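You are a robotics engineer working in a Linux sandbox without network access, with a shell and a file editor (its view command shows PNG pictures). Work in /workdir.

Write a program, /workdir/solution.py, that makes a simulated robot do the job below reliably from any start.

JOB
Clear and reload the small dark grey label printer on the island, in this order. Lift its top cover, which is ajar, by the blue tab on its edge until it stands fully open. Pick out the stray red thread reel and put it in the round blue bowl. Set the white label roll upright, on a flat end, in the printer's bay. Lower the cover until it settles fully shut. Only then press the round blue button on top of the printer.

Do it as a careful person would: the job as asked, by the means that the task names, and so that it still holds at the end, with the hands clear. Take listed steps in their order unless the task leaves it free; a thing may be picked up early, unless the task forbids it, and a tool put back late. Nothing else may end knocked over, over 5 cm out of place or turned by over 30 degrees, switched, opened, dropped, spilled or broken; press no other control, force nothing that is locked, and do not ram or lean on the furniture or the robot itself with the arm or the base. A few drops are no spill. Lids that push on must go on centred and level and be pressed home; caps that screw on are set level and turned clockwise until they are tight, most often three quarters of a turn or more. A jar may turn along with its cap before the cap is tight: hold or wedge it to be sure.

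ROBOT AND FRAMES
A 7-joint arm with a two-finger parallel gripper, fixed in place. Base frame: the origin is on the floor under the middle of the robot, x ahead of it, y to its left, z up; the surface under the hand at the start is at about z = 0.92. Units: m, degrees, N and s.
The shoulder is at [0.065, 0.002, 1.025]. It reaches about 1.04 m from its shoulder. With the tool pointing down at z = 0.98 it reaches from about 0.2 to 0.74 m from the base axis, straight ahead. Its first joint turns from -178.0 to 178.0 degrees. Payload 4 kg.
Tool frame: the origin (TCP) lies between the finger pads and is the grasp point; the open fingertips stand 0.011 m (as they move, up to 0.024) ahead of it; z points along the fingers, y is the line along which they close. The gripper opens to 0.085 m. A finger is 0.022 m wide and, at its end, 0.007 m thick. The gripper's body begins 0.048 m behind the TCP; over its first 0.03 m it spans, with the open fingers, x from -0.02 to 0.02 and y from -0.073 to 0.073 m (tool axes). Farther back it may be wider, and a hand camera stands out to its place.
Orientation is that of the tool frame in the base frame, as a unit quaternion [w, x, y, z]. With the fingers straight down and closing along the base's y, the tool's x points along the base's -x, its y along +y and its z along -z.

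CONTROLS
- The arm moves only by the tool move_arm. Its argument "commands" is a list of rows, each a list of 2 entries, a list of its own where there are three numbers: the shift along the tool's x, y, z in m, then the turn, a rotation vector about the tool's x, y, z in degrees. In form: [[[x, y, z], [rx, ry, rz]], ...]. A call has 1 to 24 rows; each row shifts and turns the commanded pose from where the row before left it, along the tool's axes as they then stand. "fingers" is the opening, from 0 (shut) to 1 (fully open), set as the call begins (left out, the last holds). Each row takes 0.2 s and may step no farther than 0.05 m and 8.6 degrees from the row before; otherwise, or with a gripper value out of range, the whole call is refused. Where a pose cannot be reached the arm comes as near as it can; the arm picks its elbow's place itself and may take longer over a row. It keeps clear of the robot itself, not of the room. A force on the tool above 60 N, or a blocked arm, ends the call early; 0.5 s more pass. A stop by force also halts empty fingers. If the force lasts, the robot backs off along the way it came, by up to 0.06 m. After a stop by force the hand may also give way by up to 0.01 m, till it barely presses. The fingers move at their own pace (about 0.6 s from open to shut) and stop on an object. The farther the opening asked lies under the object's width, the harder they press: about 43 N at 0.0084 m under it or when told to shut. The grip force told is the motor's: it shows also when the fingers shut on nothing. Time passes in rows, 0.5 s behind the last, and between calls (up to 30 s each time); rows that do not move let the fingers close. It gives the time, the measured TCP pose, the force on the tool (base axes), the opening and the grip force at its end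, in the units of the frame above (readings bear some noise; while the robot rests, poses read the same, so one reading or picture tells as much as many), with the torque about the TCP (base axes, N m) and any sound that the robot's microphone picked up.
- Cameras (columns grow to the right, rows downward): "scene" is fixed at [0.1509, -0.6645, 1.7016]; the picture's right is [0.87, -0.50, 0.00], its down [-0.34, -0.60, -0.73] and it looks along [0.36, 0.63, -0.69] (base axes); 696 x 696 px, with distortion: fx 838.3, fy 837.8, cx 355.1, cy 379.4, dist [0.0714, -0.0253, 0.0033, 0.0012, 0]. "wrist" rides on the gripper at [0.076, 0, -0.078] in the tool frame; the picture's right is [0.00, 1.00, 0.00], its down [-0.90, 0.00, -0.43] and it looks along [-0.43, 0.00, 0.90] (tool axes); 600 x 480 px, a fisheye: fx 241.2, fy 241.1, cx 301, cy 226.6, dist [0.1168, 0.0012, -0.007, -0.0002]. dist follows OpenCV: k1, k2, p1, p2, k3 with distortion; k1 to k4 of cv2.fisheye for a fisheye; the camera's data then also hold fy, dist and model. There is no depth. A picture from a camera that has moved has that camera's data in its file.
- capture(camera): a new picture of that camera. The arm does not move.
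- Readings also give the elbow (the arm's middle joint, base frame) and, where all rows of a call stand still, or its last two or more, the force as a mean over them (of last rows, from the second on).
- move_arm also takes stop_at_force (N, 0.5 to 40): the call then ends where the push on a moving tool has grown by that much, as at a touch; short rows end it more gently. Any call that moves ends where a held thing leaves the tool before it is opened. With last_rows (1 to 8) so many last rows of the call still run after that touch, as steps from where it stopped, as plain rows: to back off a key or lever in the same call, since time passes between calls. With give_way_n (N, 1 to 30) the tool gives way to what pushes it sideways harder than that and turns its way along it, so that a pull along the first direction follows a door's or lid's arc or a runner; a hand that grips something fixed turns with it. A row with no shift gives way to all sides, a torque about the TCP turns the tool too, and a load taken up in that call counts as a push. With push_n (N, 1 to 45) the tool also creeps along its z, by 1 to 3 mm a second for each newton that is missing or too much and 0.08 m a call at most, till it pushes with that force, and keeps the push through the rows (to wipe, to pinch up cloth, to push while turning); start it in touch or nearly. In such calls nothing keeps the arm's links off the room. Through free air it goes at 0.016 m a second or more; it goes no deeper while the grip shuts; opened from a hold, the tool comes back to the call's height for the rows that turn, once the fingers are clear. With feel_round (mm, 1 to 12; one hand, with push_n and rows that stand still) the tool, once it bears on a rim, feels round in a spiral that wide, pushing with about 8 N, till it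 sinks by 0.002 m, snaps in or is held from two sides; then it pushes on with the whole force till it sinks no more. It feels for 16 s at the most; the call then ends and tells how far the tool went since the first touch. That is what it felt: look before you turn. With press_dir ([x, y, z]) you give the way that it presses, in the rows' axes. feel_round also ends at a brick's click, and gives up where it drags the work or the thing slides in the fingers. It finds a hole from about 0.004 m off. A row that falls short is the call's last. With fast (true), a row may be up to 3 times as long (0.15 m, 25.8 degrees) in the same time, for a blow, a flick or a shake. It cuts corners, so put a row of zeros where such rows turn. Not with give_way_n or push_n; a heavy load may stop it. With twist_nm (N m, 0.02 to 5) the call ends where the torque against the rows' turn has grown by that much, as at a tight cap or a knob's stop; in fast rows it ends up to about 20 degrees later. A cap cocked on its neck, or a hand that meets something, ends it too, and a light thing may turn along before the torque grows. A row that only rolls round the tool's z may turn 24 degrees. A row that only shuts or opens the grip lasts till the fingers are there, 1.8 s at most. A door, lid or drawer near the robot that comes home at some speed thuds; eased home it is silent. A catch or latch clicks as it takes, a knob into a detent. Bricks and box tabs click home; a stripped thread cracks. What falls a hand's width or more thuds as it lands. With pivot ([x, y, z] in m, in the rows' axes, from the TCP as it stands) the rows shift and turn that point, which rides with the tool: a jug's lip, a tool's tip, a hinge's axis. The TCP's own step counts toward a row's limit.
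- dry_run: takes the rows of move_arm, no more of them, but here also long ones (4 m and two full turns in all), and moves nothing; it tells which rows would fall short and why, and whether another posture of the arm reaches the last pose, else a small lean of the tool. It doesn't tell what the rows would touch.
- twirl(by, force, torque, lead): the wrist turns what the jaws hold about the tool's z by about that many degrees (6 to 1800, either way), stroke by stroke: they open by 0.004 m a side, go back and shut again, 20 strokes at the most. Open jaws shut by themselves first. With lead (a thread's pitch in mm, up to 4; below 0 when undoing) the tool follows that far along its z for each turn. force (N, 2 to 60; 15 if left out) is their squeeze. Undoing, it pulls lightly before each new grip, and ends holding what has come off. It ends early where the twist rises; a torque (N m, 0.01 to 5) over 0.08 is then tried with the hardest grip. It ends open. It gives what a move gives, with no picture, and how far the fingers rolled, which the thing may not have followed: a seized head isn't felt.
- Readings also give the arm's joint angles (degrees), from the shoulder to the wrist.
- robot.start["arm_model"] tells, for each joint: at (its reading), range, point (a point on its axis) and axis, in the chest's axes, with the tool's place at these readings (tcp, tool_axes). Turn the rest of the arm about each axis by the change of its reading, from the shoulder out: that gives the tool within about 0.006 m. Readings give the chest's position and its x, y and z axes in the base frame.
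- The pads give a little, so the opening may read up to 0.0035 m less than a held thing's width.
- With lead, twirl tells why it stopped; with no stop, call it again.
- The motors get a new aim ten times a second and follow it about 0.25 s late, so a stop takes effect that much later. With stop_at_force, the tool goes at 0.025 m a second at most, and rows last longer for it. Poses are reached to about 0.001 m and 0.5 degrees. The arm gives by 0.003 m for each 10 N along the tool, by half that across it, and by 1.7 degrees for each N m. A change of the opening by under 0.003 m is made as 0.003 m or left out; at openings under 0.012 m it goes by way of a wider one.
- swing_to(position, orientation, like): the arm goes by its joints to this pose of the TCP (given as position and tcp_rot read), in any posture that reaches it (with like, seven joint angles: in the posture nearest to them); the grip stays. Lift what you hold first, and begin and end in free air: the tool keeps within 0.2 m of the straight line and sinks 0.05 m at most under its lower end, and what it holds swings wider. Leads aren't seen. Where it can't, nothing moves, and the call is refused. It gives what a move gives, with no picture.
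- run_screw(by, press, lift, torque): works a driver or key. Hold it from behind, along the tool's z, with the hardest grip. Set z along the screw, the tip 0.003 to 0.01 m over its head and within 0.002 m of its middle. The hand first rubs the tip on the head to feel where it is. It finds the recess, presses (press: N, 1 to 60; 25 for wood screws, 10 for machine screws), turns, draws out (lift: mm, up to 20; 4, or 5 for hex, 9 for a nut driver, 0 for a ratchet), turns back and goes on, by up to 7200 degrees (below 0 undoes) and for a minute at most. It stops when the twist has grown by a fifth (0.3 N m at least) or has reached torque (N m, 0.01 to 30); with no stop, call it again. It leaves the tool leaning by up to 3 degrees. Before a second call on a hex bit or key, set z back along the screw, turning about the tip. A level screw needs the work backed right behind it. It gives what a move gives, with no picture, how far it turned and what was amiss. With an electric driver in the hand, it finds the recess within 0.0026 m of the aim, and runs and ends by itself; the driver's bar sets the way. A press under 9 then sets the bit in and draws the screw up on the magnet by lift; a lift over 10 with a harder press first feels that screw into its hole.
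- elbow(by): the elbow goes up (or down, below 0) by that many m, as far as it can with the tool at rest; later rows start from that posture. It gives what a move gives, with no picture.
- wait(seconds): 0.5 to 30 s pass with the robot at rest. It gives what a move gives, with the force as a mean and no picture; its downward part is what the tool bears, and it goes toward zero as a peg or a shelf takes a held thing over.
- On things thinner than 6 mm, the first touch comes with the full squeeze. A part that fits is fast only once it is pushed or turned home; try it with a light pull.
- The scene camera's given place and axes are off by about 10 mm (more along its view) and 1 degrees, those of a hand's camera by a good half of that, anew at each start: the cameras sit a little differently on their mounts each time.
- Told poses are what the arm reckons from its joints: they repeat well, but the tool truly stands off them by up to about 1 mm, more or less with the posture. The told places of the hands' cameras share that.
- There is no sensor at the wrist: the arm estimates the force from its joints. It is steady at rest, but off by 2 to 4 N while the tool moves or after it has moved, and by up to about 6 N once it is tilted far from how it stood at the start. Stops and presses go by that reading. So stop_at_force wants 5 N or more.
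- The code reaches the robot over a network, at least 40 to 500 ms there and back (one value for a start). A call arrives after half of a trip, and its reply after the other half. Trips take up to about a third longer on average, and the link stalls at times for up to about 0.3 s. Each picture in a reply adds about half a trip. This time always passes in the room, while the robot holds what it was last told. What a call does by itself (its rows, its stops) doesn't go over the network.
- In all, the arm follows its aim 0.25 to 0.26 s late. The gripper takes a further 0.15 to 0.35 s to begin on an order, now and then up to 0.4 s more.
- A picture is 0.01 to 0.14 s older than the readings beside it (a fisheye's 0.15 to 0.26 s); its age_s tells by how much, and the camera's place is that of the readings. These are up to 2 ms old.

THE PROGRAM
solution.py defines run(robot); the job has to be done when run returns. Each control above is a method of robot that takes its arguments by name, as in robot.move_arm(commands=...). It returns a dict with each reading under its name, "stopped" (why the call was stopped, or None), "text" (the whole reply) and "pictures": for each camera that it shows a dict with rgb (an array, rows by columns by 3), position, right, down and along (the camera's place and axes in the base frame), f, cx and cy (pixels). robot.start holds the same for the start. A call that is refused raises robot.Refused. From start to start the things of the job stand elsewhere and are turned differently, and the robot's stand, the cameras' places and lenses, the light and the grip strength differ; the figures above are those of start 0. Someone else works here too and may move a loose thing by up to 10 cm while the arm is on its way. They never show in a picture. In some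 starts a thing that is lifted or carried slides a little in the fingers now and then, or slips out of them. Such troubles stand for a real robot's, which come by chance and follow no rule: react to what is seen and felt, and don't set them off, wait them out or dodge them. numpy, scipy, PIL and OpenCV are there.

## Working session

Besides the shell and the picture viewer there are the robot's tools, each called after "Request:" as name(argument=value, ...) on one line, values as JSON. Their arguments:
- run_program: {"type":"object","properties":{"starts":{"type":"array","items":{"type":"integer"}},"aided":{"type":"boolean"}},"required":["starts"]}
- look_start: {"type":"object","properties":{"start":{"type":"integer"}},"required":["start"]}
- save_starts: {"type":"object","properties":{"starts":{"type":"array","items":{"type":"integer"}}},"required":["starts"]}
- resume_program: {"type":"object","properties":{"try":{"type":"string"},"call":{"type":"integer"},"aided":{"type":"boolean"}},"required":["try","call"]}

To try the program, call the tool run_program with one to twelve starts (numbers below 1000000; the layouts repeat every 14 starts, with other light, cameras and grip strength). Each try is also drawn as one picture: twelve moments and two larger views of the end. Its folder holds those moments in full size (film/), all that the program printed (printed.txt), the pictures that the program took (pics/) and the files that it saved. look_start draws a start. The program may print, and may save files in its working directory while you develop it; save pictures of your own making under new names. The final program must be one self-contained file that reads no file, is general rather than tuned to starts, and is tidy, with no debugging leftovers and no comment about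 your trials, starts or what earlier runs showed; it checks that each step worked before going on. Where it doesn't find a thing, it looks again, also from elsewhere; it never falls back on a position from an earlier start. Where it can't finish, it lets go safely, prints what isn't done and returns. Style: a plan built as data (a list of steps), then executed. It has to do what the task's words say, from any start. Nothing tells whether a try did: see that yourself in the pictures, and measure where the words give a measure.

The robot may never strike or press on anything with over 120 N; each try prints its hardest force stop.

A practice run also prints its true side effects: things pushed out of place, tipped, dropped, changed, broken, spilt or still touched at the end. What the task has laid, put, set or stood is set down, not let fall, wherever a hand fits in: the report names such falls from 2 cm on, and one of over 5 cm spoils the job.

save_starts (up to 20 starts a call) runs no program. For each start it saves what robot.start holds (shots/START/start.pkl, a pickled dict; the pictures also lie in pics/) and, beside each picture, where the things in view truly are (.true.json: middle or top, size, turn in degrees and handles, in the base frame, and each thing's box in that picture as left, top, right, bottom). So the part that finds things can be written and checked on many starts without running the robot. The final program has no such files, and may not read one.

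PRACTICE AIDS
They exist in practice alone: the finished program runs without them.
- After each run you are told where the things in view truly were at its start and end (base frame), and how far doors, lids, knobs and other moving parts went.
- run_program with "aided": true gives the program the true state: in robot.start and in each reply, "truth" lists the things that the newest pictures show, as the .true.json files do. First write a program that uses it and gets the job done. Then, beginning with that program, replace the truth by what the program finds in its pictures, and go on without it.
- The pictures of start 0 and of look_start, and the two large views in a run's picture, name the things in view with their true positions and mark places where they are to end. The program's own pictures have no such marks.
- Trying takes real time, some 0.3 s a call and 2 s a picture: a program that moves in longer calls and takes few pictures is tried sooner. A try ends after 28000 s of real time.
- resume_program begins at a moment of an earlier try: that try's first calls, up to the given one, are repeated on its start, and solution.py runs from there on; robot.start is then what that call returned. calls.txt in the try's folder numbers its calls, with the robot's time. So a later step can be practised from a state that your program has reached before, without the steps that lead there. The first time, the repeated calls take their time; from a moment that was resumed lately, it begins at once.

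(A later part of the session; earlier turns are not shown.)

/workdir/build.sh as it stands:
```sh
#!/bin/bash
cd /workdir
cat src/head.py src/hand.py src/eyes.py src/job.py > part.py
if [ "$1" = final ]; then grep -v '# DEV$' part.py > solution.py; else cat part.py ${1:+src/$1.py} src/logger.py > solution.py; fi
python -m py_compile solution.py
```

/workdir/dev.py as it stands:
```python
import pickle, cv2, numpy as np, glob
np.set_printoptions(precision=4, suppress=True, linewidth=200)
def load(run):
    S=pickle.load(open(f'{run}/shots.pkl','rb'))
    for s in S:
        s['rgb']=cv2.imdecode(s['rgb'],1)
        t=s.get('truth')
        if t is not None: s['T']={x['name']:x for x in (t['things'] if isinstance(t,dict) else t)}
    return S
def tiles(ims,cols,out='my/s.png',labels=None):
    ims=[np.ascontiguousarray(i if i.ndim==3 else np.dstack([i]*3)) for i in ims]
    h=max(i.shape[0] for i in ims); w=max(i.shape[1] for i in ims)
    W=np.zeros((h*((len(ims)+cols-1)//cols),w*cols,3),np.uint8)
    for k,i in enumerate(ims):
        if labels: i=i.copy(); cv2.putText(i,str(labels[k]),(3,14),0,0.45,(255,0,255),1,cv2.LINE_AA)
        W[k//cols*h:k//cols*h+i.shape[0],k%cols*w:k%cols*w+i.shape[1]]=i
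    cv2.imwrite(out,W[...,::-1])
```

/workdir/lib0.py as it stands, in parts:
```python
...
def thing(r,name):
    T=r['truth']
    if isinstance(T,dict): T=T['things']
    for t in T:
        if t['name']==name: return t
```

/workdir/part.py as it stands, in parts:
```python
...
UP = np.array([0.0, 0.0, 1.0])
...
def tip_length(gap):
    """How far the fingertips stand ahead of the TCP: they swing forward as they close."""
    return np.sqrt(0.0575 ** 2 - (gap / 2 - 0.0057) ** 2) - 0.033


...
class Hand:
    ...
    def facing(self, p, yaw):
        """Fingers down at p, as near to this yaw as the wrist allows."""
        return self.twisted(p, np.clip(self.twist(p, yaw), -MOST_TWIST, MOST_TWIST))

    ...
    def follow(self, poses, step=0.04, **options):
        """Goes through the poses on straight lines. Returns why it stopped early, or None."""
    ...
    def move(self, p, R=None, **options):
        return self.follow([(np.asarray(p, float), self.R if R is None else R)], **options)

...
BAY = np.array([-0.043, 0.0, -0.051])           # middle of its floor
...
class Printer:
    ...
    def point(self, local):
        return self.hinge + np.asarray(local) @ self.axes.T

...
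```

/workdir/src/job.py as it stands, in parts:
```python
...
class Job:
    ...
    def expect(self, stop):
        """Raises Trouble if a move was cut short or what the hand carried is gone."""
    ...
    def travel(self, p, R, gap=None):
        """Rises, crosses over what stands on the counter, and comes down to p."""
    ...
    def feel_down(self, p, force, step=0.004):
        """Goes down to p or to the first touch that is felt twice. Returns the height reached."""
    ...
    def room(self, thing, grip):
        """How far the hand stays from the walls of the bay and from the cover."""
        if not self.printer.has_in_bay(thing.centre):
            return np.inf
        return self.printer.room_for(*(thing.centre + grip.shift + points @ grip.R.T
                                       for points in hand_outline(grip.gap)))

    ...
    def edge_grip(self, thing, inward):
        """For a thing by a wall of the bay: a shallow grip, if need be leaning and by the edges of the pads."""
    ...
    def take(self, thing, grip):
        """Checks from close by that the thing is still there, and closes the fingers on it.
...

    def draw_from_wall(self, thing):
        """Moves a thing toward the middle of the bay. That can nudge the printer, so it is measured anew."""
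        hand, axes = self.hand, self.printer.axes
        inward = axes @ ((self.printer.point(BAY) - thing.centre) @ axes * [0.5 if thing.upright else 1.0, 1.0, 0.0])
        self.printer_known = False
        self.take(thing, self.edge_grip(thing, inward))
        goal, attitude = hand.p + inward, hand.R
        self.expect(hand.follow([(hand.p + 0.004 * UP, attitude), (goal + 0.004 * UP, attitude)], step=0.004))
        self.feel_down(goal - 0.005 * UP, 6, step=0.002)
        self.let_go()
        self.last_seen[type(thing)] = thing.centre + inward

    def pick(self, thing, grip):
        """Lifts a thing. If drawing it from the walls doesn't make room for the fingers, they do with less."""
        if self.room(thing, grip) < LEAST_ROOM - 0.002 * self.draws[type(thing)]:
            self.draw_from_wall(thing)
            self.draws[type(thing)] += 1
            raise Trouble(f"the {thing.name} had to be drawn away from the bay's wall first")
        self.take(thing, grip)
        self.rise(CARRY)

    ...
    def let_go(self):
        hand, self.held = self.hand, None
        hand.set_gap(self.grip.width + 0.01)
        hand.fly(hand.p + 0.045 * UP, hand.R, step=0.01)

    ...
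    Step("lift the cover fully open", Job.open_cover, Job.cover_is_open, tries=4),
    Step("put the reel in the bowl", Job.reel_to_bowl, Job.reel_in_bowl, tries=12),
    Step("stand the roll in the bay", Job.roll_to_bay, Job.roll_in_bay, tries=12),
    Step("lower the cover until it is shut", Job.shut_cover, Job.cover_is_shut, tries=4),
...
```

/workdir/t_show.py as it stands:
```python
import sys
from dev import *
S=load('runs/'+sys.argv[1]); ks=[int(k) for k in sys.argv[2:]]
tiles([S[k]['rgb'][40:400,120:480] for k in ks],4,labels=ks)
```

Request:
run_program(starts=[110,111,112,113,116,117])

```text
start 110: the program ran to its end; ended at 466 s after 240 calls; force stops 0; side effects: red thread reel was dropped, not set down; red thread reel was let fall 8 cm into its place; picture: runs/020_start110/film.png
truly, at the start (base frame, m): printer lid middle [0.562, 0.09, 1.001], turned to 25.0 degrees (shut 0.0, open 110.0); red thread reel middle [0.557, 0.09, 0.952], turned 0.0 degrees; dessert coupe middle [0.55, -0.37, 0.948], turned 0.0 degrees; label roll middle [0.373, -0.115, 0.94], turned -119.0 degrees; print button middle [0.494, 0.06, 0.984], slid to -0.0 (shut 0.0, open 0.003); label printer middle [0.49, 0.09, 0.95], turned -90.0 degrees; ejector knob middle [0.55, -0.056, 0.978], turned to 0.0 degrees (shut 0.0, open 360.0); battery charger middle [0.55, 0.32, 0.94], turned -90.0 degrees; label printer cord middle [0.661, 0.185, 0.928]; label printer plug middle [0.728, 0.22, 0.99], turned -90.0 degrees; ice maker module middle [0.55, -0.17, 0.945], turned 90.0 degrees; spare battery middle [0.465, 0.45, 0.941], turned 0.0 degrees; right module screw middle [0.58, -0.222, 0.977], turned to -0.0 degrees (shut 0.0, open 1080.0);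 new water filter middle [0.77, 0.09, 1.005], turned 0.0 degrees; top island storage drawer middle [0.391, 0.138, 0.735], slid to 0.0 (shut 0.0, open 0.455)
truly, at the end (base frame, m): printer lid middle [0.558, 0.09, 0.983], turned to -0.0 degrees (shut 0.0, open 110.0); red thread reel middle [0.544, -0.36, 0.948], turned 45.0 degrees; dessert coupe middle [0.551, -0.369, 0.948], turned -2.0 degrees; print button middle [0.494, 0.06, 0.984], slid to -0.0 (shut 0.0, open 0.003); label printer middle [0.49, 0.09, 0.95], turned -90.0 degrees; ejector knob middle [0.55, -0.056, 0.978], turned to 0.0 degrees (shut 0.0, open 360.0); label printer cord middle [0.661, 0.185, 0.928]; label printer plug middle [0.728, 0.22, 0.99], turned -90.0 degrees; new water filter middle [0.77, 0.09, 1.005], turned 0.0 degrees; new water filter middle [0.77, 0.02, 1.005], turned 0.0 degrees; battery charger middle [0.55, 0.32, 0.94], turned -90.0 degrees; new water filter middle [0.77, -0.05, 1.005], turned 0.0 degrees; battery charger plug middle [0.728, 0.325, 0.99], turned -90.0 degrees; steel polish cap middle [0.77, -0.15, 1.142], turned -90.0 degrees; ice maker module middle [0.55, -0.17, 0.945], turned 90.0 degrees; battery charger cord middle [0.677, 0.329, 0.93]
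truly, parts that move: printer lid turns from 0 (shut) to 110 (open) degrees: 25 at the start, -0 to 110 on the way, -0 at the end; print button slides from 0 (shut) to 3 (open) mm: -0 at the start, -0 to 2.6 on the way, -0 at the end; ejector knob turns from 0 (shut) to 360 (open) degrees: 0 at the start, 0 to 0 on the way, 0 at the end; right module screw turns from 0 (shut) to 1080 (open) degrees: -0 at the start, -0 to -0 on the way, -0 at the end; top island storage drawer slides from 0 (shut) to 455 (open) mm: 0 at the start, 0 to 0 on the way, 0 at the end; module cover turns from 0 (shut) to 120 (open) degrees: -0 at the start, -0 to -0 on the way, -0 at the end; left module screw turns from 0 (shut) to 1080 (open) degrees: -0 at the start, -0 to -0 on the way, -0 at the end
Dropped reel 0.038
Trying to put the reel in the bowl: the reel slipped out of the fingers.
Trying to put the reel in the bowl: the reel doesn't show where it was.
Dropped roll 0.033
Trying to stand the roll in the bay: the roll slipped out of the fingers.

start 111: the program ran to its end; ended at 270 s after 167 calls; force stops 0; side effects: red thread reel was dropped, not set down; red thread reel was let fall 7 cm into its place; picture: runs/020_start111/film.png
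truly, at the start (base frame, m): printer lid middle [0.612, 0.04, 1.001], turned to 25.0 degrees (shut 0.0, open 110.0); red thread reel middle [0.607, 0.04, 0.952], turned 0.0 degrees; dessert coupe middle [0.6, -0.42, 0.948], turned 0.0 degrees; label roll middle [0.311, -0.219, 0.94], turned -138.0 degrees; print button middle [0.544, 0.01, 0.984], slid to -0.0 (shut 0.0, open 0.003); label printer middle [0.54, 0.04, 0.95], turned -90.0 degrees; ejector knob middle [0.6, -0.106, 0.978], turned to 0.0 degrees (shut 0.0, open 360.0); battery charger middle [0.6, 0.27, 0.94], turned -90.0 degrees; label printer cord middle [0.711, 0.135, 0.928]; spare battery middle [0.515, 0.4, 0.941], turned 0.0 degrees
truly, at the end (base frame, m): printer lid middle [0.609, 0.04, 0.983], turned to -0.0 degrees (shut 0.0, open 110.0); red thread reel middle [0.608, -0.427, 0.946], turned 82.0 degrees; dessert coupe middle [0.6, -0.42, 0.948], turned 0.0 degrees; print button middle [0.544, 0.01, 0.984], slid to -0.0 (shut 0.0, open 0.003); label printer middle [0.54, 0.04, 0.95], turned -90.0 degrees; ejector knob middle [0.6, -0.106, 0.978], turned to 0.0 degrees (shut 0.0, open 360.0); label printer cord middle [0.711, 0.135, 0.928]; label printer plug middle [0.778, 0.17, 0.99], turned -90.0 degrees; new water filter middle [0.82, 0.04, 1.005], turned 0.0 degrees; new water filter middle [0.82, -0.03, 1.005], turned 0.0 degrees; battery charger middle [0.6, 0.27, 0.94], turned -90.0 degrees; new water filter middle [0.82, -0.1, 1.005], turned 0.0 degrees; battery charger plug middle [0.778, 0.275, 0.99], turned -90.0 degrees; steel polish cap middle [0.82, -0.2, 1.142], turned -90.0 degrees; ice maker module middle [0.6, -0.22, 0.945], turned 90.0 degrees; battery charger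 cord middle [0.727, 0.279, 0.93]
truly, parts that move: printer lid turns from 0 (shut) to 110 (open) degrees: 25 at the start, -0 to 110 on the way, -0 at the end; print button slides from 0 (shut) to 3 (open) mm: -0 at the start, -0 to 1.8 on the way, -0 at the end; ejector knob turns from 0 (shut) to 360 (open) degrees: 0 at the start, 0 to 0 on the way, 0 at the end; right module screw turns from 0 (shut) to 1080 (open) degrees: -0 at the start, -0 to -0 on the way, -0 at the end; module cover turns from 0 (shut) to 120 (open) degrees: -0 at the start, -0 to -0 on the way, -0 at the end; left module screw turns from 0 (shut) to 1080 (open) degrees: -0 at the start, -0 to -0 on the way, -0 at the end
Dropped reel 0.014
Trying to put the reel in the bowl: the reel slipped out of the fingers.
Dropped roll 0.004
Trying to stand the roll in the bay: the roll slipped out of the fingers.

start 112: the program ran to its end; ended at 885 s after 603 calls; force stops 0; side effects: label roll tipped; label roll was dropped, not set down; red thread reel was dropped, not set down; red thread reel was let fall 7 cm into its place; label roll was let fall 8 cm into its place; picture: runs/020_start112/film.png
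truly, at the start (base frame, m): printer lid middle [0.562, 0.09, 1.001], turned to 25.0 degrees (shut 0.0, open 110.0); red thread reel middle [0.557, 0.09, 0.952], turned 0.0 degrees; dessert coupe middle [0.55, -0.37, 0.948], turned 0.0 degrees; label roll middle [0.212, -0.228, 0.94], turned -171.0 degrees; printer roll bay top [0.557, 0.09, 0.932], turned -90.0 degrees; print button middle [0.494, 0.06, 0.984], slid to -0.0 (shut 0.0, open 0.003); ejector knob middle [0.55, -0.056, 0.978], turned to 0.0 degrees (shut 0.0, open 360.0); label printer middle [0.49, 0.09, 0.95], turned -90.0 degrees; ice maker module middle [0.55, -0.17, 0.945], turned 90.0 degrees; right module screw middle [0.58, -0.222, 0.977], turned to -0.0 degrees (shut 0.0, open 1080.0); module cover middle [0.554, -0.255, 0.972], turned to -0.0 degrees (shut 0.0, open 120.0); label printer cord middle [0.661, 0.185, 0.928]; battery charger middle [0.55, 0.32, 0.94], turned -90.0 degrees; steel polish cap middle [0.77, -0.15, 1.142], turned -90.0 degrees; left module screw middle [0.58, -0.288, 0.977], turned to -0.0 degrees (shut 0.0, open 1080.0); new water filter middle [0.77, 0.02, 1.005], turned 0.0 degrees
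truly, at the end (base frame, m): printer lid middle [0.616, 0.087, 1.022], turned to 110.0 degrees (shut 0.0, open 110.0); red thread reel middle [0.541, -0.361, 0.947], turned 47.0 degrees; dessert coupe middle [0.55, -0.366, 0.948], turned -8.0 degrees; label roll middle [0.55, 0.072, 0.954], turned -91.0 degrees; printer roll bay top [0.558, 0.087, 0.932], turned -90.0 degrees; print button middle [0.495, 0.058, 0.984], slid to -0.0 (shut 0.0, open 0.003); label printer middle [0.491, 0.088, 0.95], turned -90.0 degrees; ejector knob middle [0.55, -0.056, 0.978], turned to 0.0 degrees (shut 0.0, open 360.0); new water filter middle [0.77, 0.09, 1.005], turned 0.0 degrees; new water filter middle [0.77, 0.02, 1.005], turned 0.0 degrees; label printer plug middle [0.728, 0.22, 0.99], turned -90.0 degrees; label printer cord middle [0.661, 0.183, 0.928]; new water filter middle [0.77, -0.05, 1.005], turned 0.0 degrees; steel polish cap middle [0.77, -0.15, 1.142], turned -90.0 degrees; battery charger middle [0.55, 0.32, 0.94], turned -90.0 degrees; steel polish middle [0.77, -0.15, 1.02], turned -90.0 degrees
truly, parts that move: printer lid turns from 0 (shut) to 110 (open) degrees: 25 at the start, 25 to 110 on the way, 110 at the end; print button slides from 0 (shut) to 3 (open) mm: -0 at the start, -0 to -0 on the way, -0 at the end; ejector knob turns from 0 (shut) to 360 (open) degrees: 0 at the start, 0 to 0 on the way, 0 at the end; right module screw turns from 0 (shut) to 1080 (open) degrees: -0 at the start, -0 to -0 on the way, -0 at the end; module cover turns from 0 (shut) to 120 (open) degrees: -0 at the start, -0 to -0 on the way, -0 at the end; left module screw turns from 0 (shut) to 1080 (open) degrees: -0 at the start, -0 to -0 on the way, -0 at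 the end
Trying to put the reel in the bowl: the reel slipped out of the fingers.
Dropped reel 0.028
Trying to put the reel in the bowl: the reel slipped out of the fingers.
Trying to put the reel in the bowl: the reel doesn't show where it was.
Trying to stand the roll in the bay: the roll slipped out of the fingers.
Dropped roll 0.035
Trying to stand the roll in the bay: the roll slipped out of the fingers.
Trying to stand the roll in the bay: the fingers met something on the way down to the roll.
Trying to stand the roll in the bay: the fingers met something on the way down to the roll.
Trying to stand the roll in the bay: the fingers met something on the way down to the roll.
Trying to stand the roll in the bay: the fingers met something on the way down to the roll.
Trying to stand the roll in the bay: the fingers met something on the way down to the roll.
Trying to stand the roll in the bay: the fingers met something on the way down to the roll.
Trying to stand the roll in the bay: the fingers met something on the way down to the roll.
Trying to stand the roll in the bay: the roll doesn't show where it was.
Trying to stand the roll in the bay: the fingers met something on the way down to the roll.
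Trying to stand the roll in the bay: the fingers met something on the way down to the roll.
Not done: stand the roll in the bay; lower the cover until it is shut; press the button.

start 113: the program ran to its end; ended at 452 s after 292 calls; force stops 0; side effects: red thread reel was dropped, not set down; label roll was dropped, not set down; red thread reel was let fall 8 cm into its place; label roll was let fall 8 cm into its place; picture: runs/020_start113/film.png
truly, at the start (base frame, m): printer lid middle [0.612, 0.09, 1.001], turned to 25.0 degrees (shut 0.0, open 110.0); red thread reel middle [0.607, 0.09, 0.952], turned 0.0 degrees; dessert coupe middle [0.6, -0.37, 0.948], turned 0.0 degrees; label roll middle [0.503, -0.337, 0.94], turned -170.0 degrees; printer roll bay top [0.607, 0.09, 0.932], turned -90.0 degrees; print button middle [0.544, 0.06, 0.984], slid to -0.0 (shut 0.0, open 0.003); ejector knob middle [0.6, -0.056, 0.978], turned to 0.0 degrees (shut 0.0, open 360.0); module cover middle [0.604, -0.255, 0.972], turned to -0.0 degrees (shut 0.0, open 120.0); ice maker module middle [0.6, -0.17, 0.945], turned 90.0 degrees; right module screw middle [0.63, -0.222, 0.977], turned to -0.0 degrees (shut 0.0, open 1080.0); left module screw middle [0.63, -0.288, 0.977], turned to -0.0 degrees (shut 0.0, open 1080.0); label printer middle [0.54, 0.09, 0.95], turned -90.0 degrees; spare flare nut middle [0.329, -0.485, 0.932], turned -14.0 degrees; spare flare nut middle [0.361, -0.485, 0.932], turned 1.0 degrees; spare flare nut middle [0.392, -0.485, 0.932], turned -10.0 degrees; spare flare nut middle [0.331, -0.515, 0.932], turned 12.0 degrees
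truly, at the end (base frame, m): printer lid middle [0.608, 0.09, 0.983], turned to -0.0 degrees (shut 0.0, open 110.0); red thread reel middle [0.593, -0.365, 0.947], turned 69.0 degrees; dessert coupe middle [0.6, -0.37, 0.948], turned 0.0 degrees; label roll middle [0.608, 0.089, 0.952], turned 16.0 degrees; print button middle [0.544, 0.06, 0.984], slid to -0.0 (shut 0.0, open 0.003); label printer middle [0.54, 0.09, 0.95], turned -90.0 degrees; ejector knob middle [0.6, -0.056, 0.978], turned to 0.0 degrees (shut 0.0, open 360.0); label printer cord middle [0.711, 0.185, 0.928]; label printer plug middle [0.778, 0.22, 0.99], turned -90.0 degrees; new water filter middle [0.82, 0.09, 1.005], turned 0.0 degrees; new water filter middle [0.82, 0.02, 1.005], turned 0.0 degrees; battery charger middle [0.6, 0.32, 0.94], turned -90.0 degrees; new water filter middle [0.82, -0.05, 1.005], turned 0.0 degrees; battery charger plug middle [0.778, 0.325, 0.99], turned -90.0 degrees; steel polish cap middle [0.82, -0.15, 1.142], turned -90.0 degrees; ice maker module middle [0.6, -0.17, 0.945], turned 90.0 degrees
truly, parts that move: printer lid turns from 0 (shut) to 110 (open) degrees: 25 at the start, -0 to 110 on the way, -0 at the end; print button slides from 0 (shut) to 3 (open) mm: -0 at the start, -0 to 2.4 on the way, -0 at the end; ejector knob turns from 0 (shut) to 360 (open) degrees: 0 at the start, 0 to 0 on the way, 0 at the end; module cover turns from 0 (shut) to 120 (open) degrees: -0 at the start, -0 to -0 on the way, -0 at the end; right module screw turns from 0 (shut) to 1080 (open) degrees: -0 at the start, -0 to -0 on the way, -0 at the end; left module screw turns from 0 (shut) to 1080 (open) degrees: -0 at the start, -0 to -0 on the way, -0 at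 the end
Dropped reel 0.015
Trying to put the reel in the bowl: the reel slipped out of the fingers.
Trying to stand the roll in the bay: the roll slipped out of the fingers.
Trying to stand the roll in the bay: the roll slipped out of the fingers.
Dropped roll 0.011
Trying to stand the roll in the bay: the roll slipped out of the fingers.
Trying to stand the roll in the bay: the roll had to be drawn away from the bay's wall first.
Trying to stand the roll in the bay: the roll slipped out of the fingers.
Trying to stand the roll in the bay: the roll slipped out of the fingers.
Trying to stand the roll in the bay: the roll slipped out of the fingers.

start 116: the program ran to its end; ended at 377 s after 222 calls; force stops 0; side effects: red thread reel was dropped, not set down; label roll was dropped, not set down; red thread reel was let fall 6 cm into its place; label roll was let fall 8 cm into its place; picture: runs/020_start116/film.png
truly, at the start (base frame, m): printer lid middle [0.612, 0.04, 1.001], turned to 25.0 degrees (shut 0.0, open 110.0); red thread reel middle [0.607, 0.04, 0.952], turned 0.0 degrees; dessert coupe middle [0.449, -0.296, 0.948], turned 90.0 degrees; label roll middle [0.376, -0.438, 0.94], turned 86.0 degrees; print button middle [0.544, 0.01, 0.984], slid to -0.0 (shut 0.0, open 0.003); spare battery middle [0.515, 0.4, 0.941], turned 0.0 degrees; battery charger middle [0.6, 0.27, 0.94], turned -90.0 degrees; label printer middle [0.54, 0.04, 0.95], turned -90.0 degrees; label printer cord middle [0.711, 0.135, 0.928]; battery charger cord middle [0.727, 0.279, 0.93]; battery charger plug middle [0.778, 0.275, 0.99], turned -90.0 degrees; label printer plug middle [0.778, 0.17, 0.99], turned -90.0 degrees; ejector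 knob middle [0.6, -0.106, 0.978], turned to 0.0 degrees (shut 0.0, open 360.0)
truly, at the end (base frame, m): printer lid middle [0.608, 0.04, 0.983], turned to -0.0 degrees (shut 0.0, open 110.0); red thread reel middle [0.456, -0.303, 0.947], turned 16.0 degrees; dessert coupe middle [0.449, -0.296, 0.948], turned 91.0 degrees; print button middle [0.544, 0.01, 0.984], slid to -0.0 (shut 0.0, open 0.003); label printer middle [0.54, 0.04, 0.95], turned -90.0 degrees; ejector knob middle [0.6, -0.106, 0.978], turned to 0.0 degrees (shut 0.0, open 360.0); label printer cord middle [0.711, 0.135, 0.928]; label printer plug middle [0.778, 0.17, 0.99], turned -90.0 degrees; new water filter middle [0.82, 0.04, 1.005], turned 0.0 degrees; new water filter middle [0.82, -0.03, 1.005], turned 0.0 degrees; battery charger middle [0.6, 0.27, 0.94], turned -90.0 degrees; new water filter middle [0.82, -0.1, 1.005], turned 0.0 degrees; battery charger plug middle [0.778, 0.275, 0.99], turned -90.0 degrees; steel polish cap middle [0.82, -0.2, 1.142], turned -90.0 degrees; ice maker module middle [0.6, -0.22, 0.945], turned 90.0 degrees; battery charger cord middle [0.727, 0.279, 0.93]
truly, parts that move: printer lid turns from 0 (shut) to 110 (open) degrees: 25 at the start, -0 to 110 on the way, -0 at the end; print button slides from 0 (shut) to 3 (open) mm: -0 at the start, -0 to 1.9 on the way, -0 at the end; ejector knob turns from 0 (shut) to 360 (open) degrees: 0 at the start, 0 to 0 on the way, 0 at the end; right module screw turns from 0 (shut) to 1080 (open) degrees: -0 at the start, -0 to -0 on the way, -0 at the end; module cover turns from 0 (shut) to 120 (open) degrees: -0 at the start, -0 to -0 on the way, -0 at the end; left module screw turns from 0 (shut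) to 1080 (open) degrees: -0 at the start, -0 to -0 on the way, -0 at the end; top island storage drawer slides from 0 (shut) to 455 (open) mm: 0 at the start, 0 to 0 on the way, 0 at the end
Dropped reel 0.02
Trying to put the reel in the bowl: the reel slipped out of the fingers.
Dropped roll 0.022
Trying to stand the roll in the bay: the roll slipped out of the fingers.

start 117: the program ran to its end; ended at 390 s after 249 calls; force stops 0; side effects: red thread reel was dropped, not set down; red thread reel was let fall 7 cm into its place; picture: runs/020_start117/film.png
truly, at the start (base frame, m): printer lid middle [0.612, 0.14, 1.001], turned to 25.0 degrees (shut 0.0, open 110.0); red thread reel middle [0.607, 0.14, 0.952], turned 0.0 degrees; dessert coupe middle [0.6, -0.32, 0.948], turned 0.0 degrees; label roll middle [0.481, -0.348, 0.94], turned 176.0 degrees; printer roll bay top [0.607, 0.14, 0.932], turned -90.0 degrees; print button middle [0.544, 0.11, 0.984], slid to -0.0 (shut 0.0, open 0.003); label printer middle [0.54, 0.14, 0.95], turned -90.0 degrees; ejector knob middle [0.6, -0.006, 0.978], turned to 0.0 degrees (shut 0.0, open 360.0); battery charger middle [0.6, 0.37, 0.94], turned -90.0 degrees; label printer cord middle [0.711, 0.235, 0.928]; label printer plug middle [0.778, 0.27, 0.99], turned -90.0 degrees; spare battery middle [0.515, 0.5, 0.941], turned 0.0 degrees; new water filter middle [0.82, 0.14, 1.005], turned 0.0 degrees; ice maker module middle [0.6, -0.12, 0.945], turned 90.0 degrees; battery charger plug middle [0.778, 0.375, 0.99], turned -90.0 degrees; battery charger cord middle [0.727, 0.379, 0.93]
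truly, at the end (base frame, m): printer lid middle [0.608, 0.14, 0.983], turned to -0.0 degrees (shut 0.0, open 110.0); red thread reel middle [0.591, -0.313, 0.948], turned 63.0 degrees; dessert coupe middle [0.6, -0.32, 0.948], turned 0.0 degrees; print button middle [0.544, 0.11, 0.984], slid to -0.0 (shut 0.0, open 0.003); label printer middle [0.54, 0.14, 0.95], turned -90.0 degrees; ejector knob middle [0.6, -0.006, 0.978], turned to 0.0 degrees (shut 0.0, open 360.0); label printer cord middle [0.711, 0.235, 0.928]; label printer plug middle [0.778, 0.27, 0.99], turned -90.0 degrees; new water filter middle [0.82, 0.14, 1.005], turned 0.0 degrees; new water filter middle [0.82, 0.07, 1.005], turned 0.0 degrees; battery charger middle [0.6, 0.37, 0.94], turned -90.0 degrees; new water filter middle [0.82, 0.0, 1.005], turned 0.0 degrees; battery charger plug middle [0.778, 0.375, 0.99], turned -90.0 degrees; steel polish cap middle [0.82, -0.1, 1.142], turned -90.0 degrees; ice maker module middle [0.6, -0.12, 0.945], turned 90.0 degrees; battery charger cord middle [0.727, 0.379, 0.93]
truly, parts that move: printer lid turns from 0 (shut) to 110 (open) degrees: 25 at the start, -0 to 110 on the way, -0 at the end; print button slides from 0 (shut) to 3 (open) mm: -0 at the start, -0 to 2.1 on the way, -0 at the end; ejector knob turns from 0 (shut) to 360 (open) degrees: 0 at the start, 0 to 0 on the way, 0 at the end; right module screw turns from 0 (shut) to 1080 (open) degrees: -0 at the start, -0 to -0 on the way, -0 at the end; module cover turns from 0 (shut) to 120 (open) degrees: -0 at the start, -0 to -0 on the way, -0 at the end; left module screw turns from 0 (shut) to 1080 (open) degrees: -0 at the start, -0 to -0 on the way, -0 at the end; top island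 storage drawer slides from 0 (shut) to 455 (open) mm: 0 at the start, 0 to 0 on the way, 0 at the end
Trying to put the reel in the bowl: the reel slipped out of the fingers.
Dropped reel 0.014
Trying to put the reel in the bowl: the reel slipped out of the fingers.
Dropped roll 0.03
Trying to stand the roll in the bay: the roll slipped out of the fingers.
```

```bash
cd /workdir && for s in 111 116 117; do echo == $s; grep ">>" runs/020_start$s/log.txt | grep -v "costs\|refit\|cover\|>> bowl\|>> pick\|>> fit" | cut -c7-110 | sed -n '3,$p' | head -24; done
```

```text
== 111
Dropped reel 0.014
Trying to put the reel in the bowl: the reel slipped out of the fingers.
measure reel [ 0.5905 -0.4197  0.9432] [0. 0. 1.] 2 0.0006665220405452104
grip 0.044 180 [ 0.  0. -1.] 0.04 [0.007 0.    0.   ] inf
set_down -0.006699999999999928 [-0.8, -0.9, 2.9]
measure roll [ 0.3112 -0.2191  0.9386] [0. 0. 1.] 2 0.00044049895264968163
grip 0.0 45 [ 0.  0. -1.] 0.068 [0. 0. 0.] inf
Dropped roll 0.004
Trying to stand the roll in the bay: the roll slipped out of the fingers.
measure roll [0.6037 0.0388 0.9503] [0. 0. 1.] 2 0.0006010643168687106
grip 0.19 0 [ 0.  0. -1.] 0.052 [0. 0. 0.] 0.003455553308977233
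set_down 0.000500000000000056 [-0.8, -0.1, 0.5]
measure roll [0.6075 0.0404 0.9503] [0. 0. 1.] 2 0.0006138693690695704
latched True [-0.0003  0.0002  0.0245]
clicked True [0.0002 0.0005 0.023 ]
lit True
== 116
Dropped reel 0.02
Trying to put the reel in the bowl: the reel slipped out of the fingers.
measure reel [ 0.4471 -0.3107  0.9444] [0.0808 0.9967 0.    ] 2 0.0012136088493648741
grip 0.012 0 [ 0.  0. -1.] 0.04 [ 0.0006  0.007  -0.004 ] inf
set_down 0.005199999999999982 [-0.2, -0.6, 0.2]
measure roll [ 0.3751 -0.4387  0.9391] [0. 0. 1.] 2 0.0007858807853030206
grip 0.0 60 [ 0.  0. -1.] 0.068 [0. 0. 0.] inf
Dropped roll 0.022
Trying to stand the roll in the bay: the roll slipped out of the fingers.
measure roll [0.6046 0.041  0.96  ] [ 0.9997 -0.0251  0.    ] 2 0.0006914256615537357
core end [False]
grip 0.316 180 [ 0.  0. -1.] 0.052 [ 0.     0.    -0.006] 0.003697718737510701
set_down -0.00010000000000010001 [0.1, 1.0, -0.2]
measure roll [ 0.3502 -0.0627  0.9452] [0.1943 0.9809 0.    ] 2 0.0004499376943920119
core end [False]
grip 0.052 0 [ 0.  0. -1.] 0.068 [-0.    -0.    -0.008] inf
set_down -0.0012007159932188038 [2.4, -1.1, -1.9]
measure roll [ 0.3429 -0.174   0.9385] [0. 0. 1.] 2 0.0009436473173633043
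grip 0.001 45 [ 0.  0. -1.] 0.068 [0. 0. 0.] inf
set_down 0.0009999999999998899 [-0.6, -0.1, -1.1]
measure roll [0.6061 0.0391 0.9515] [0. 0. 1.] 2 0.0008436696833657337
latched True [-0.0005  0.0001  0.0247]
clicked True [0.     0.0001 0.0233]
lit True
== 117
Trying to put the reel in the bowl: the reel slipped out of the fingers.
measure reel [ 0.4768 -0.0871  0.9367] [0. 0. 1.] 2 0.0004902730504783041
grip 0.0 15 [ 0.  0. -1.] 0.052000000000000005 [0. 0. 0.] inf
Dropped reel 0.014
Trying to put the reel in the bowl: the reel slipped out of the fingers.
measure reel [ 0.6122 -0.317   0.9428] [0.9892 0.1466 0.    ] 2 0.000993719708783791
grip 0.042 0 [ 0.  0. -1.] 0.04 [-0.0069 -0.001  -0.004 ] inf
set_down 0.0032999999999999696 [1.2, 0.2, 1.3]
measure roll [ 0.4798 -0.3485  0.9398] [0. 0. 1.] 2 0.0006636548575839783
grip 0.005 60 [ 0.  0. -1.] 0.068 [0. 0. 0.] inf
Dropped roll 0.03
Trying to stand the roll in the bay: the roll slipped out of the fingers.
measure roll [0.6    0.1406 0.958 ] [ 0.9999 -0.0104  0.    ] 2 0.0006136343077131125
core end [False]
grip 0.332 180 [ 0.  0. -1.] 0.052 [ 0.     0.    -0.006] 0.0035569084627872505
set_down 0.0013000000000000789 [-0.3, -0.1, 3.1]
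measure roll [ 0.3514 -0.01    0.9433] [0.0275 0.9996 0.    ] 2 0.0004908194661726027
core end [False]
grip 0.053 0 [ 0.  0. -1.] 0.068 [-0.    -0.    -0.008] inf
set_down -0.0031000000000001027 [0.6, 0.3, 0.1]
measure roll [0.3566 0.1801 0.9384] [0. 0. 1.] 2 0.0006796475786641076
grip 0.0 330 [ 0.  0. -1.] 0.068 [0. 0. 0.] inf
set_down -0.00040000000000006697 [2.2, -1.2, 2.8]
measure roll [0.6052 0.1386 0.9516] [0. 0. 1.] 2 0.00046259624482482135
```

```bash
cd /workdir && for s in 112; do echo == $s; grep ">>\|feel_down" runs/020_start$s/log.txt | sed -n '/Dropped roll/,$p' | grep -v "costs\|refit\|cover\|>> bowl" | sed 's/ q \[.*//' | cut -c1-130 | head -36; done
```

```text
== 112
   >> Dropped roll 0.035
   >> Trying to stand the roll in the bay: the roll slipped out of the fingers.
   >> measure roll [0.5504 0.0751 0.9584] [-1.      0.0036  0.    ] 2 0.0007959465440424911
   >> core end [False]
   >> grip 1.607 270 [ 0.  0. -1.] 0.048 [ 0.     0.    -0.006] -0.008024445288930808
   >> edge grip 180 [ 0.  0. -1.] [ 0.     0.    -0.006] -0.008750602263564035
   >> pick [0.5553 0.0758 0.9542]
#177 y>turn_over>pick>draw_from_wall>take>feel_down>move>move_arm 11 s=8.00 t 287.6 [0.5494, 0.0753, 1.001] F [-0.7, 2.6, -0.9] ga
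#178 y>turn_over>pick>draw_from_wall>take>feel_down>move>move_arm 7 s=8.00 t 289.1 [0.5498, 0.0752, 1.001] F [0.0, 2.1, 0.4] gap 0
   >> Trying to stand the roll in the bay: the fingers met something on the way down to the roll.
   >> fit [0.6005 0.0895 0.9832] 0.024935597723899347 109.62706738265362 8 0 [ 0.0002 -0.0049  0.0009 -0.0002  0.0038 -0.0098]
   >> measure roll [0.55   0.0751 0.9599] [1.     0.0031 0.    ] 2 0.0007762918426300517
   >> core end [False]
   >> grip 1.654 270 [ 0.  0. -1.] 0.048 [ 0.     0.    -0.006] -0.008501559605501592
   >> edge grip 0 [ 0.2079  0.0001 -0.9781] [ 0.     0.    -0.006] -0.008878418861239239
   >> pick [0.5474 0.0759 0.9542]
#224 y>turn_over>pick>draw_from_wall>take>feel_down>move>move_arm 10 s=8.00 t 353.9 [0.5453, 0.0741, 1.003] F [1.3, 3.2, -2.1] gap
#225 y>turn_over>pick>draw_from_wall>take>feel_down>move>move_arm 7 s=8.00 t 355.2 [0.5455, 0.0742, 1.0027] F [1.5, 2.8, -2.2] gap
   >> Trying to stand the roll in the bay: the fingers met something on the way down to the roll.
   >> fit [0.6005 0.0872 0.9832] -0.39623120350605023 110.07858537827529 8 0 [ 0.0002 -0.0049  0.0009 -0.0002  0.0038 -0.0098]
   >> measure roll [0.5501 0.074  0.96  ] [ 1.     -0.0017  0.    ] 2 0.0007961292565198583
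   >> core end [False]
   >> grip 1.646 270 [ 0.  0. -1.] 0.048 [ 0.     0.    -0.006] -0.008415324123014024
   >> edge grip 270 [ 0.1045 -0.0007 -0.9945] [ 0.     0.    -0.006] -0.010427444821997818
   >> pick [0.5502 0.0712 0.9542]
#270 y>turn_over>pick>draw_from_wall>take>feel_down>move>move_arm 11 s=8.00 t 416.4 [0.548, 0.0745, 1.0045] F [1.2, 2.7, -1.1] gap
#271 y>turn_over>pick>draw_from_wall>take>feel_down>move>move_arm 7 s=8.00 t 417.7 [0.5485, 0.0743, 1.0046] F [2.5, 2.3, -2.2] gap
   >> Trying to stand the roll in the bay: the fingers met something on the way down to the roll.
   >> fit [0.6007 0.0875 0.9832] -0.26742710965218014 110.07897949683267 8 0 [ 0.0002 -0.0049  0.0009 -0.0002  0.0038 -0.0098]
   >> measure roll [0.5502 0.0741 0.9606] [ 1.    -0.009  0.   ] 2 0.0007793481898759628
   >> core end [False]
   >> grip 1.686 90 [ 0.  0. -1.] 0.048 [ 0.     0.    -0.006] -0.008455852411714308
   >> edge grip 90 [ 0.1045 -0.0005 -0.9945] [ 0.0001  0.008  -0.006 ] -0.01043318069962628
   >> pick [0.5508 0.0759 0.9542]
#317 y>turn_over>pick>draw_from_wall>take>feel_down>move>move_arm 10 s=8.00 t 483.8 [0.5478, 0.0938, 1.0046] F [1.5, 0.1, -0.2] ga
#318 y>turn_over>pick>draw_from_wall>take>feel_down>move>move_arm 7 s=8.00 t 485.0 [0.5481, 0.094, 1.0047] F [1.4, 2.2, -1.6] gap 
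```

```bash
cd /workdir && python - <<'E'
s=open('src/job.py').read()
def rep(a,b):
    global s
    assert s.count(a)==1,(s.count(a),a)
    s=s.replace(a,b)
a=s.index('    def draw_from_wall(self, thing):'); b=s.index('    def pick(self, thing, grip):')
s=s[:a]+'''    def drag(self, thing, by):
        """Moves a thing with the shut fingertips resting on its top; where it rolls, they go twice as far."""
        hand = self.hand
        top = thing.centre + (thing.half_height + tip_length(0.0)) * UP
        self.travel(top + 0.04 * UP, hand.facing(top, self.printer.yaw), gap=0.0)
        self.feel_down(top - 0.012 * UP, 6, step=0.002)
        start, rolling = hand.p - 0.001 * UP, 0.0 if thing.upright else by - (by @ thing.axis) * thing.axis
        hand.follow([(start, hand.R), (start + by + rolling, hand.R)], step=0.002, stop_at_force=15)
        hand.move(hand.p + 0.04 * UP, step=0.01)

    def draw_from_wall(self, thing):
        """Moves a thing toward the middle of the bay. That can nudge the printer, so it is measured anew."""
        hand, axes = self.hand, self.printer.axes
        offset = (self.printer.point(BAY) - thing.centre) @ axes
        inward = axes @ (offset * [0.5 if thing.upright else 1.0, 1.0, 0.0])
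        grip = self.edge_grip(thing, inward)
        self.printer_known, self.last_seen[type(thing)] = False, thing.centre + inward
        if self.room(thing, grip) < -0.004:
            return self.drag(thing, inward)
        self.take(thing, grip)
        goal, attitude = hand.p + inward, hand.R
        self.expect(hand.follow([(hand.p + 0.004 * UP, attitude), (goal + 0.004 * UP, attitude)], step=0.004))
        self.feel_down(goal - 0.005 * UP, 6, step=0.002)
        self.let_go()

'''+s[b:]
rep("Job.reel_in_bowl, tries=12","Job.reel_in_bowl, tries=16")
rep("Job.roll_in_bay, tries=12","Job.roll_in_bay, tries=20")
open('src/job.py','w').write(s)
E
./build.sh; grep -h "edge grip" runs/01[4-7]*/log.txt runs/019*/log.txt runs/020_start11[03]/log.txt | awk '{print $NF}' | cut -c1-7 | sort -g | tr '\n' ' '; grep -n -A4 "Dropped roll" runs/020_start112/log.txt | cut -c1-100; sed -n '160,166p' runs/020_start112/calls.txt | cut -c1-100
```

```text
-0.0055 -0.0034 -0.0034 -0.0034 -0.0026 -0.0025 -0.0025 -0.0025 -0.0025 -0.0025 -0.0025 -0.0025 -0.0025 -0.0025 -0.0025 -0.0025 -0.0025 -0.0024 -0.0024 -0.0022 -0.0022 -0.0017 -0.0017 -0.0014 -0.0010 -0.0008 -0.0007 -0.0007 -0.0006 -0.0005 -0.0005 -0.0005 -0.0004 -0.0004 -0.0003 -0.0003 -0.0003 -0.0003 -0.0003 -0.0003 -0.0003 -0.0003 -0.0003 -0.0003 -0.0003 -0.0003 -0.0002 -0.0001 0.00017 0.00028 0.00032 0.00033 0.00037 0.00056 0.00074 0.00074 0.00075 0.00081 0.00084 0.00088 0.00104 0.00166 0.00174 0.00174 0.00192 0.00212 0.00229 0.00312 0.00421 0.00436 0.00440 0.00452 0.00480 0.00506 0.00507 0.00507 0.00521 1.20737 166:   >> Dropped roll 0.035
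167-   >> Trying to stand the roll in the bay: the roll slipped out of the fingers.
168-#158 withdraw>let_go>set_gap>move_arm 3 f=0.64 t 258.5 [0.5252, 0.0748, 1.0591] F [-0.1, 1.5, -1
169-#159 withdraw>let_go>fly>move_arm 5 t 260.2 [0.5243, 0.0744, 1.1047] F [0.7, 1.9, -3.2] gap 0.05
170-#160 withdraw>fly>move_arm 2 t 261.4 [0.5245, 0.0742, 1.1398] F [2.6, 1.7, -4.0] gap 0.0544 0.0 
160 261.4 s move_arm
161 263.0 s move_arm
162 264.3 s wait
163 264.5 s capture
164 268.1 s move_arm
165 269.4 s wait
166 269.6 s capture
```

Request:
resume_program(try="020_start112", call=160)

```text
start 112: the program ran to its end; ended at 1373 s after 739 calls; force stops 0; side effects: red thread reel was dropped, not set down; red thread reel was let fall 7 cm into its place; picture: runs/021_start112/film.png
truly, at the start (base frame, m): printer lid middle [0.562, 0.09, 1.001], turned to 25.0 degrees (shut 0.0, open 110.0); red thread reel middle [0.557, 0.09, 0.952], turned 0.0 degrees; dessert coupe middle [0.55, -0.37, 0.948], turned 0.0 degrees; label roll middle [0.212, -0.228, 0.94], turned -171.0 degrees; printer roll bay top [0.557, 0.09, 0.932], turned -90.0 degrees; print button middle [0.494, 0.06, 0.984], slid to -0.0 (shut 0.0, open 0.003); ejector knob middle [0.55, -0.056, 0.978], turned to 0.0 degrees (shut 0.0, open 360.0); label printer middle [0.49, 0.09, 0.95], turned -90.0 degrees; ice maker module middle [0.55, -0.17, 0.945], turned 90.0 degrees; right module screw middle [0.58, -0.222, 0.977], turned to -0.0 degrees (shut 0.0, open 1080.0); module cover middle [0.554, -0.255, 0.972], turned to -0.0 degrees (shut 0.0, open 120.0); label printer cord middle [0.661, 0.185, 0.928]; battery charger middle [0.55, 0.32, 0.94], turned -90.0 degrees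; steel polish cap middle [0.77, -0.15, 1.142], turned -90.0 degrees; left module screw middle [0.58, -0.288, 0.977], turned to -0.0 degrees (shut 0.0, open 1080.0); new water filter middle [0.77, 0.02, 1.005], turned 0.0 degrees
truly, at the end (base frame, m): printer lid middle [0.559, 0.092, 0.983], turned to -0.0 degrees (shut 0.0, open 110.0); red thread reel middle [0.541, -0.361, 0.947], turned 47.0 degrees; dessert coupe middle [0.55, -0.366, 0.948], turned -8.0 degrees; print button middle [0.495, 0.061, 0.984], slid to -0.0 (shut 0.0, open 0.003); label printer middle [0.49, 0.091, 0.95], turned -89.0 degrees; ejector knob middle [0.55, -0.056, 0.978], turned to 0.0 degrees (shut 0.0, open 360.0); label printer cord middle [0.661, 0.187, 0.928]; label printer plug middle [0.728, 0.22, 0.99], turned -90.0 degrees; new water filter middle [0.77, 0.09, 1.005], turned 0.0 degrees; new water filter middle [0.77, 0.02, 1.005], turned 0.0 degrees; battery charger middle [0.55, 0.32, 0.94], turned -90.0 degrees; new water filter middle [0.77, -0.05, 1.005], turned 0.0 degrees; battery charger plug middle [0.728, 0.325, 0.99], turned -90.0 degrees; ice maker module middle [0.55, -0.17, 0.945], turned 90.0 degrees; steel polish cap middle [0.77, -0.15, 1.142], turned -90.0 degrees; battery charger cord middle [0.677, 0.329, 0.93]
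truly, parts that move: printer lid turns from 0 (shut) to 110 (open) degrees: 25 at the start, -0 to 110 on the way, -0 at the end; print button slides from 0 (shut) to 3 (open) mm: -0 at the start, -0 to 1.9 on the way, -0 at the end; ejector knob turns from 0 (shut) to 360 (open) degrees: 0 at the start, 0 to 0 on the way, 0 at the end; right module screw turns from 0 (shut) to 1080 (open) degrees: -0 at the start, -0 to -0 on the way, -0 at the end; module cover turns from 0 (shut) to 120 (open) degrees: -0 at the start, -0 to -0 on the way, -0 at the end; left module screw turns from 0 (shut) to 1080 (open) degrees: -0 at the start, -0 to -0 on the way, -0 at the end
Trying to stand the roll in the bay: the roll had to be drawn away from the bay's wall first.
Trying to stand the roll in the bay: the roll doesn't show where it was.
Trying to stand the roll in the bay: the fingers met something on the way down to the roll.
Trying to stand the roll in the bay: the fingers met something on the way down to the roll.
Trying to stand the roll in the bay: the roll had to be drawn away from the bay's wall first.
Trying to stand the roll in the bay: the roll doesn't show where it was.
Trying to stand the roll in the bay: the roll had to be drawn away from the bay's wall first.
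Trying to stand the roll in the bay: the roll doesn't show where it was.
Trying to stand the roll in the bay: the roll slipped out of the fingers.
Trying to stand the roll in the bay: the roll doesn't show where it was.
Trying to stand the roll in the bay: the fingers met something on the way down to the roll.
Trying to stand the roll in the bay: the fingers met something on the way down to the roll.
Trying to stand the roll in the bay: the roll had to be drawn away from the bay's wall first.
Trying to stand the roll in the bay: the roll doesn't show where it was.
Trying to stand the roll in the bay: the roll doesn't show where it was.
Trying to stand the roll in the bay: the roll doesn't show where it was.
```

```bash
cd /workdir && grep ">>\|drag\|capture.*\(take\|measure\)" runs/021_start112/log.txt | sed -n '/measure roll/,$p' | grep -v "costs\|refit\|cover\|>> bowl\|core end\|>> fit\|drag>travel" | sed 's/ q \[.*//; s/roll_to_bay>//; s/ gap.*//' | cut -c1-110 | sed -n '1,60p' | awk '/capture/{printf "%s ",$2; next}{print}'
```

```text
   >> measure roll [0.5489 0.0745 0.9643] [ 1.     -0.0026  0.    ] 2 0.0006526520553900491
   >> grip 1.608 180 [ 0.  0. -1.] 0.052 [ 0.     0.    -0.006] -0.009213926862549252
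   >> edge grip 180 [ 0.  0. -1.] [ 0.     0.    -0.006] -0.00871392741842942
#96 oll_to_bay>turn_over>pick>draw_from_wall>drag>feel_down>move 24 s=6.00 t 406.1 [0.5489, 0.0747, 1.0003] F 
#97 turn_over>pick>draw_from_wall>drag 16 s=15.00 t 410.1 [0.5548, 0.1031, 0.9995] F [1.0, 0.9, -2.3]
#98 turn_over>pick>draw_from_wall>drag>move 5 t 411.8 [0.5544, 0.1036, 1.0391] F [0.2, 2.9, -3.5]
   >> Trying to stand the roll in the bay: the roll had to be drawn away from the bay's wall first.
capture[29] capture[30]    >> measure roll [0.551  0.0802 0.9619] [-1.     0.002  0.   ] 2 0.000765026004386401
   >> grip 1.02 180 [ 0.  0. -1.] 0.052 [ 0.     0.    -0.006] -0.0033357690566419435
   >> edge grip 180 [ 0.  0. -1.] [ 0.     0.    -0.006] -0.0028357697033161086
capture[33]    >> pick [0.558  0.0796 0.954 ]
   >> Trying to stand the roll in the bay: the roll doesn't show where it was.
capture[39] capture[40]    >> measure roll [0.5511 0.0802 0.9628] [-1.      0.0021  0.    ] 2 0.0006693072621667998
   >> grip 1.033 180 [ 0.  0. -1.] 0.052 [ 0.     0.    -0.006] -0.0034636184612840265
   >> edge grip 180 [ 0.  0. -1.] [ 0.     0.    -0.006] -0.002963619221526187
capture[43]    >> pick [0.5578 0.0794 0.954 ]
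   >> Trying to stand the roll in the bay: the fingers met something on the way down to the roll.
capture[49] capture[50]    >> measure roll [0.551  0.08   0.9645] [-1.      0.0084  0.    ] 2 0.000752453402573975
   >> grip 1.551 180 [ 0.  0. -1.] 0.052 [ 0.     0.    -0.006] -0.003645260839994044
   >> edge grip 180 [ 0.  0. -1.] [ 0.     0.    -0.006] -0.0031452771469005422
capture[53]    >> pick [0.5596 0.0797 0.954 ]
   >> Trying to stand the roll in the bay: the fingers met something on the way down to the roll.
capture[59] capture[60]    >> measure roll [0.551  0.08   0.9635] [-1.      0.0062  0.    ] 2 0.0008620422609925301
   >> grip 1.831 270 [ 0.  0. -1.] 0.048 [ 0.     0.    -0.006] -0.010269060535024285
   >> edge grip 270 [ 0.1045 -0.     -0.9945] [ 0.     0.008 -0.006] -0.007409596253164487
#277 oll_to_bay>turn_over>pick>draw_from_wall>drag>feel_down>move 24 s=6.00 t 653.6 [0.5508, 0.0805, 0.999] F 
#278 turn_over>pick>draw_from_wall>drag 10 s=15.00 t 656.3 [0.5546, 0.0983, 0.9992] F [-0.7, 0.6, 2.1]
#279 turn_over>pick>draw_from_wall>drag>move 4 t 658.0 [0.5546, 0.0974, 1.0379] F [2.4, 0.5, -4.8]
   >> Trying to stand the roll in the bay: the roll had to be drawn away from the bay's wall first.
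capture[68] capture[69]    >> measure roll [0.5546 0.097  0.9645] [-0.9999 -0.0172  0.    ] 2 0.0009019929647558216
   >> grip 1.038 180 [ 0.  0. -1.] 0.052 [ 0.     0.    -0.006] -0.0035199642196401953
   >> edge grip 180 [ 0.  0. -1.] [ 0.     0.    -0.006] -0.00302003919871055
capture[72]    >> pick [0.5612 0.0965 0.954 ]
   >> Trying to stand the roll in the bay: the roll doesn't show where it was.
capture[78] capture[79]    >> measure roll [0.5546 0.0971 0.9651] [0.9999 0.0164 0.    ] 2 0.0008932410358069157
   >> grip 1.044 180 [ 0.  0. -1.] 0.052 [ 0.     0.    -0.006] -0.0035783309062856136
   >> edge grip 180 [ 0.  0. -1.] [ 0.     0.    -0.006] -0.0030783983542846186
capture[82]    >> pick [0.5613 0.0967 0.954 ]
   >> Trying to stand the roll in the bay: the roll had to be drawn away from the bay's wall first.
capture[88] capture[89]    >> measure roll [0.5559 0.0873 0.9642] [0.9998 0.0203 0.    ] 2 0.001009476301798709
   >> grip 1.503 180 [ 0.  0. -1.] 0.052 [ 0.     0.    -0.006] 0.0018311985366874436
```

```bash
cd /workdir && python t_show.py 021_start112 29 30 33 68 69 72 88 89; grep ">>" runs/021_start112/log.txt | grep -v "costs\|refit\|cover\|>> bowl\|core end\|>> fit\|edge grip" | cut -c7-100 | tail -32
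```

```text
Trying to stand the roll in the bay: the fingers met something on the way down to the roll.
measure roll [0.5562 0.0828 0.9635] [0.9996 0.0276 0.    ] 2 0.0007590520770150133
grip 2.295 270 [ 0.  0. -1.] 0.048 [ 0.     0.    -0.006] -0.014907705862947969
Trying to stand the roll in the bay: the roll had to be drawn away from the bay's wall first.
measure roll [0.5563 0.0939 0.963 ] [0.9994 0.0358 0.    ] 2 0.0007114916221702392
grip 0.56 180 [ 0.  0. -1.] 0.052 [ 0.     0.    -0.006] 0.0012666692280763683
pick [0.5625 0.0939 0.954 ]
Trying to stand the roll in the bay: the roll doesn't show where it was.
measure roll [0.5559 0.0942 0.9639] [-0.9995 -0.0315  0.    ] 2 0.0008468135969221097
grip 0.582 180 [ 0.  0. -1.] 0.052 [ 0.     0.    -0.006] 0.00104370910456731
pick [0.5622 0.0934 0.954 ]
set_down 0.00019999999999997797 [1.7, 2.4, -1.1]
measure roll [ 0.3033 -0.0637  0.9472] [0.2252 0.9743 0.    ] 2 0.0007270511710454337
grip 0.052 0 [ 0.  0. -1.] 0.068 [-0.    -0.    -0.008] inf
pick None
Trying to stand the roll in the bay: the roll doesn't show where it was.
measure roll [ 0.3031 -0.0635  0.9475] [0.2319 0.9727 0.    ] 2 0.0007171874722317753
grip 0.052 0 [ 0.  0. -1.] 0.068 [-0.    -0.    -0.008] inf
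pick None
set_down -0.0018786541831968817 [5.6, 2.8, -1.7]
measure roll [ 0.2902 -0.1258  0.9428] [0. 0. 1.] 2 0.0005570923615009271
grip 0.0 30 [ 0.  0. -1.] 0.068 [0. 0. 0.] inf
pick [ 0.2163 -0.1889  0.94  ]
Trying to stand the roll in the bay: the roll doesn't show where it was.
measure roll [ 0.2167 -0.1854  0.9432] [0. 0. 1.] 2 0.0006591229637980432
grip 0.001 60 [ 0.  0. -1.] 0.068 [0. 0. 0.] inf
pick [ 0.2166 -0.1884  0.94  ]
set_down 0.0005999999999998229 [1.7, 3.3, -0.7]
measure roll [0.5538 0.0904 0.9553] [0. 0. 1.] 2 0.0005473757595979687
latched True [ 0.0003 -0.0004  0.025 ]
clicked True [0.0004 0.0004 0.0232]
lit True
```

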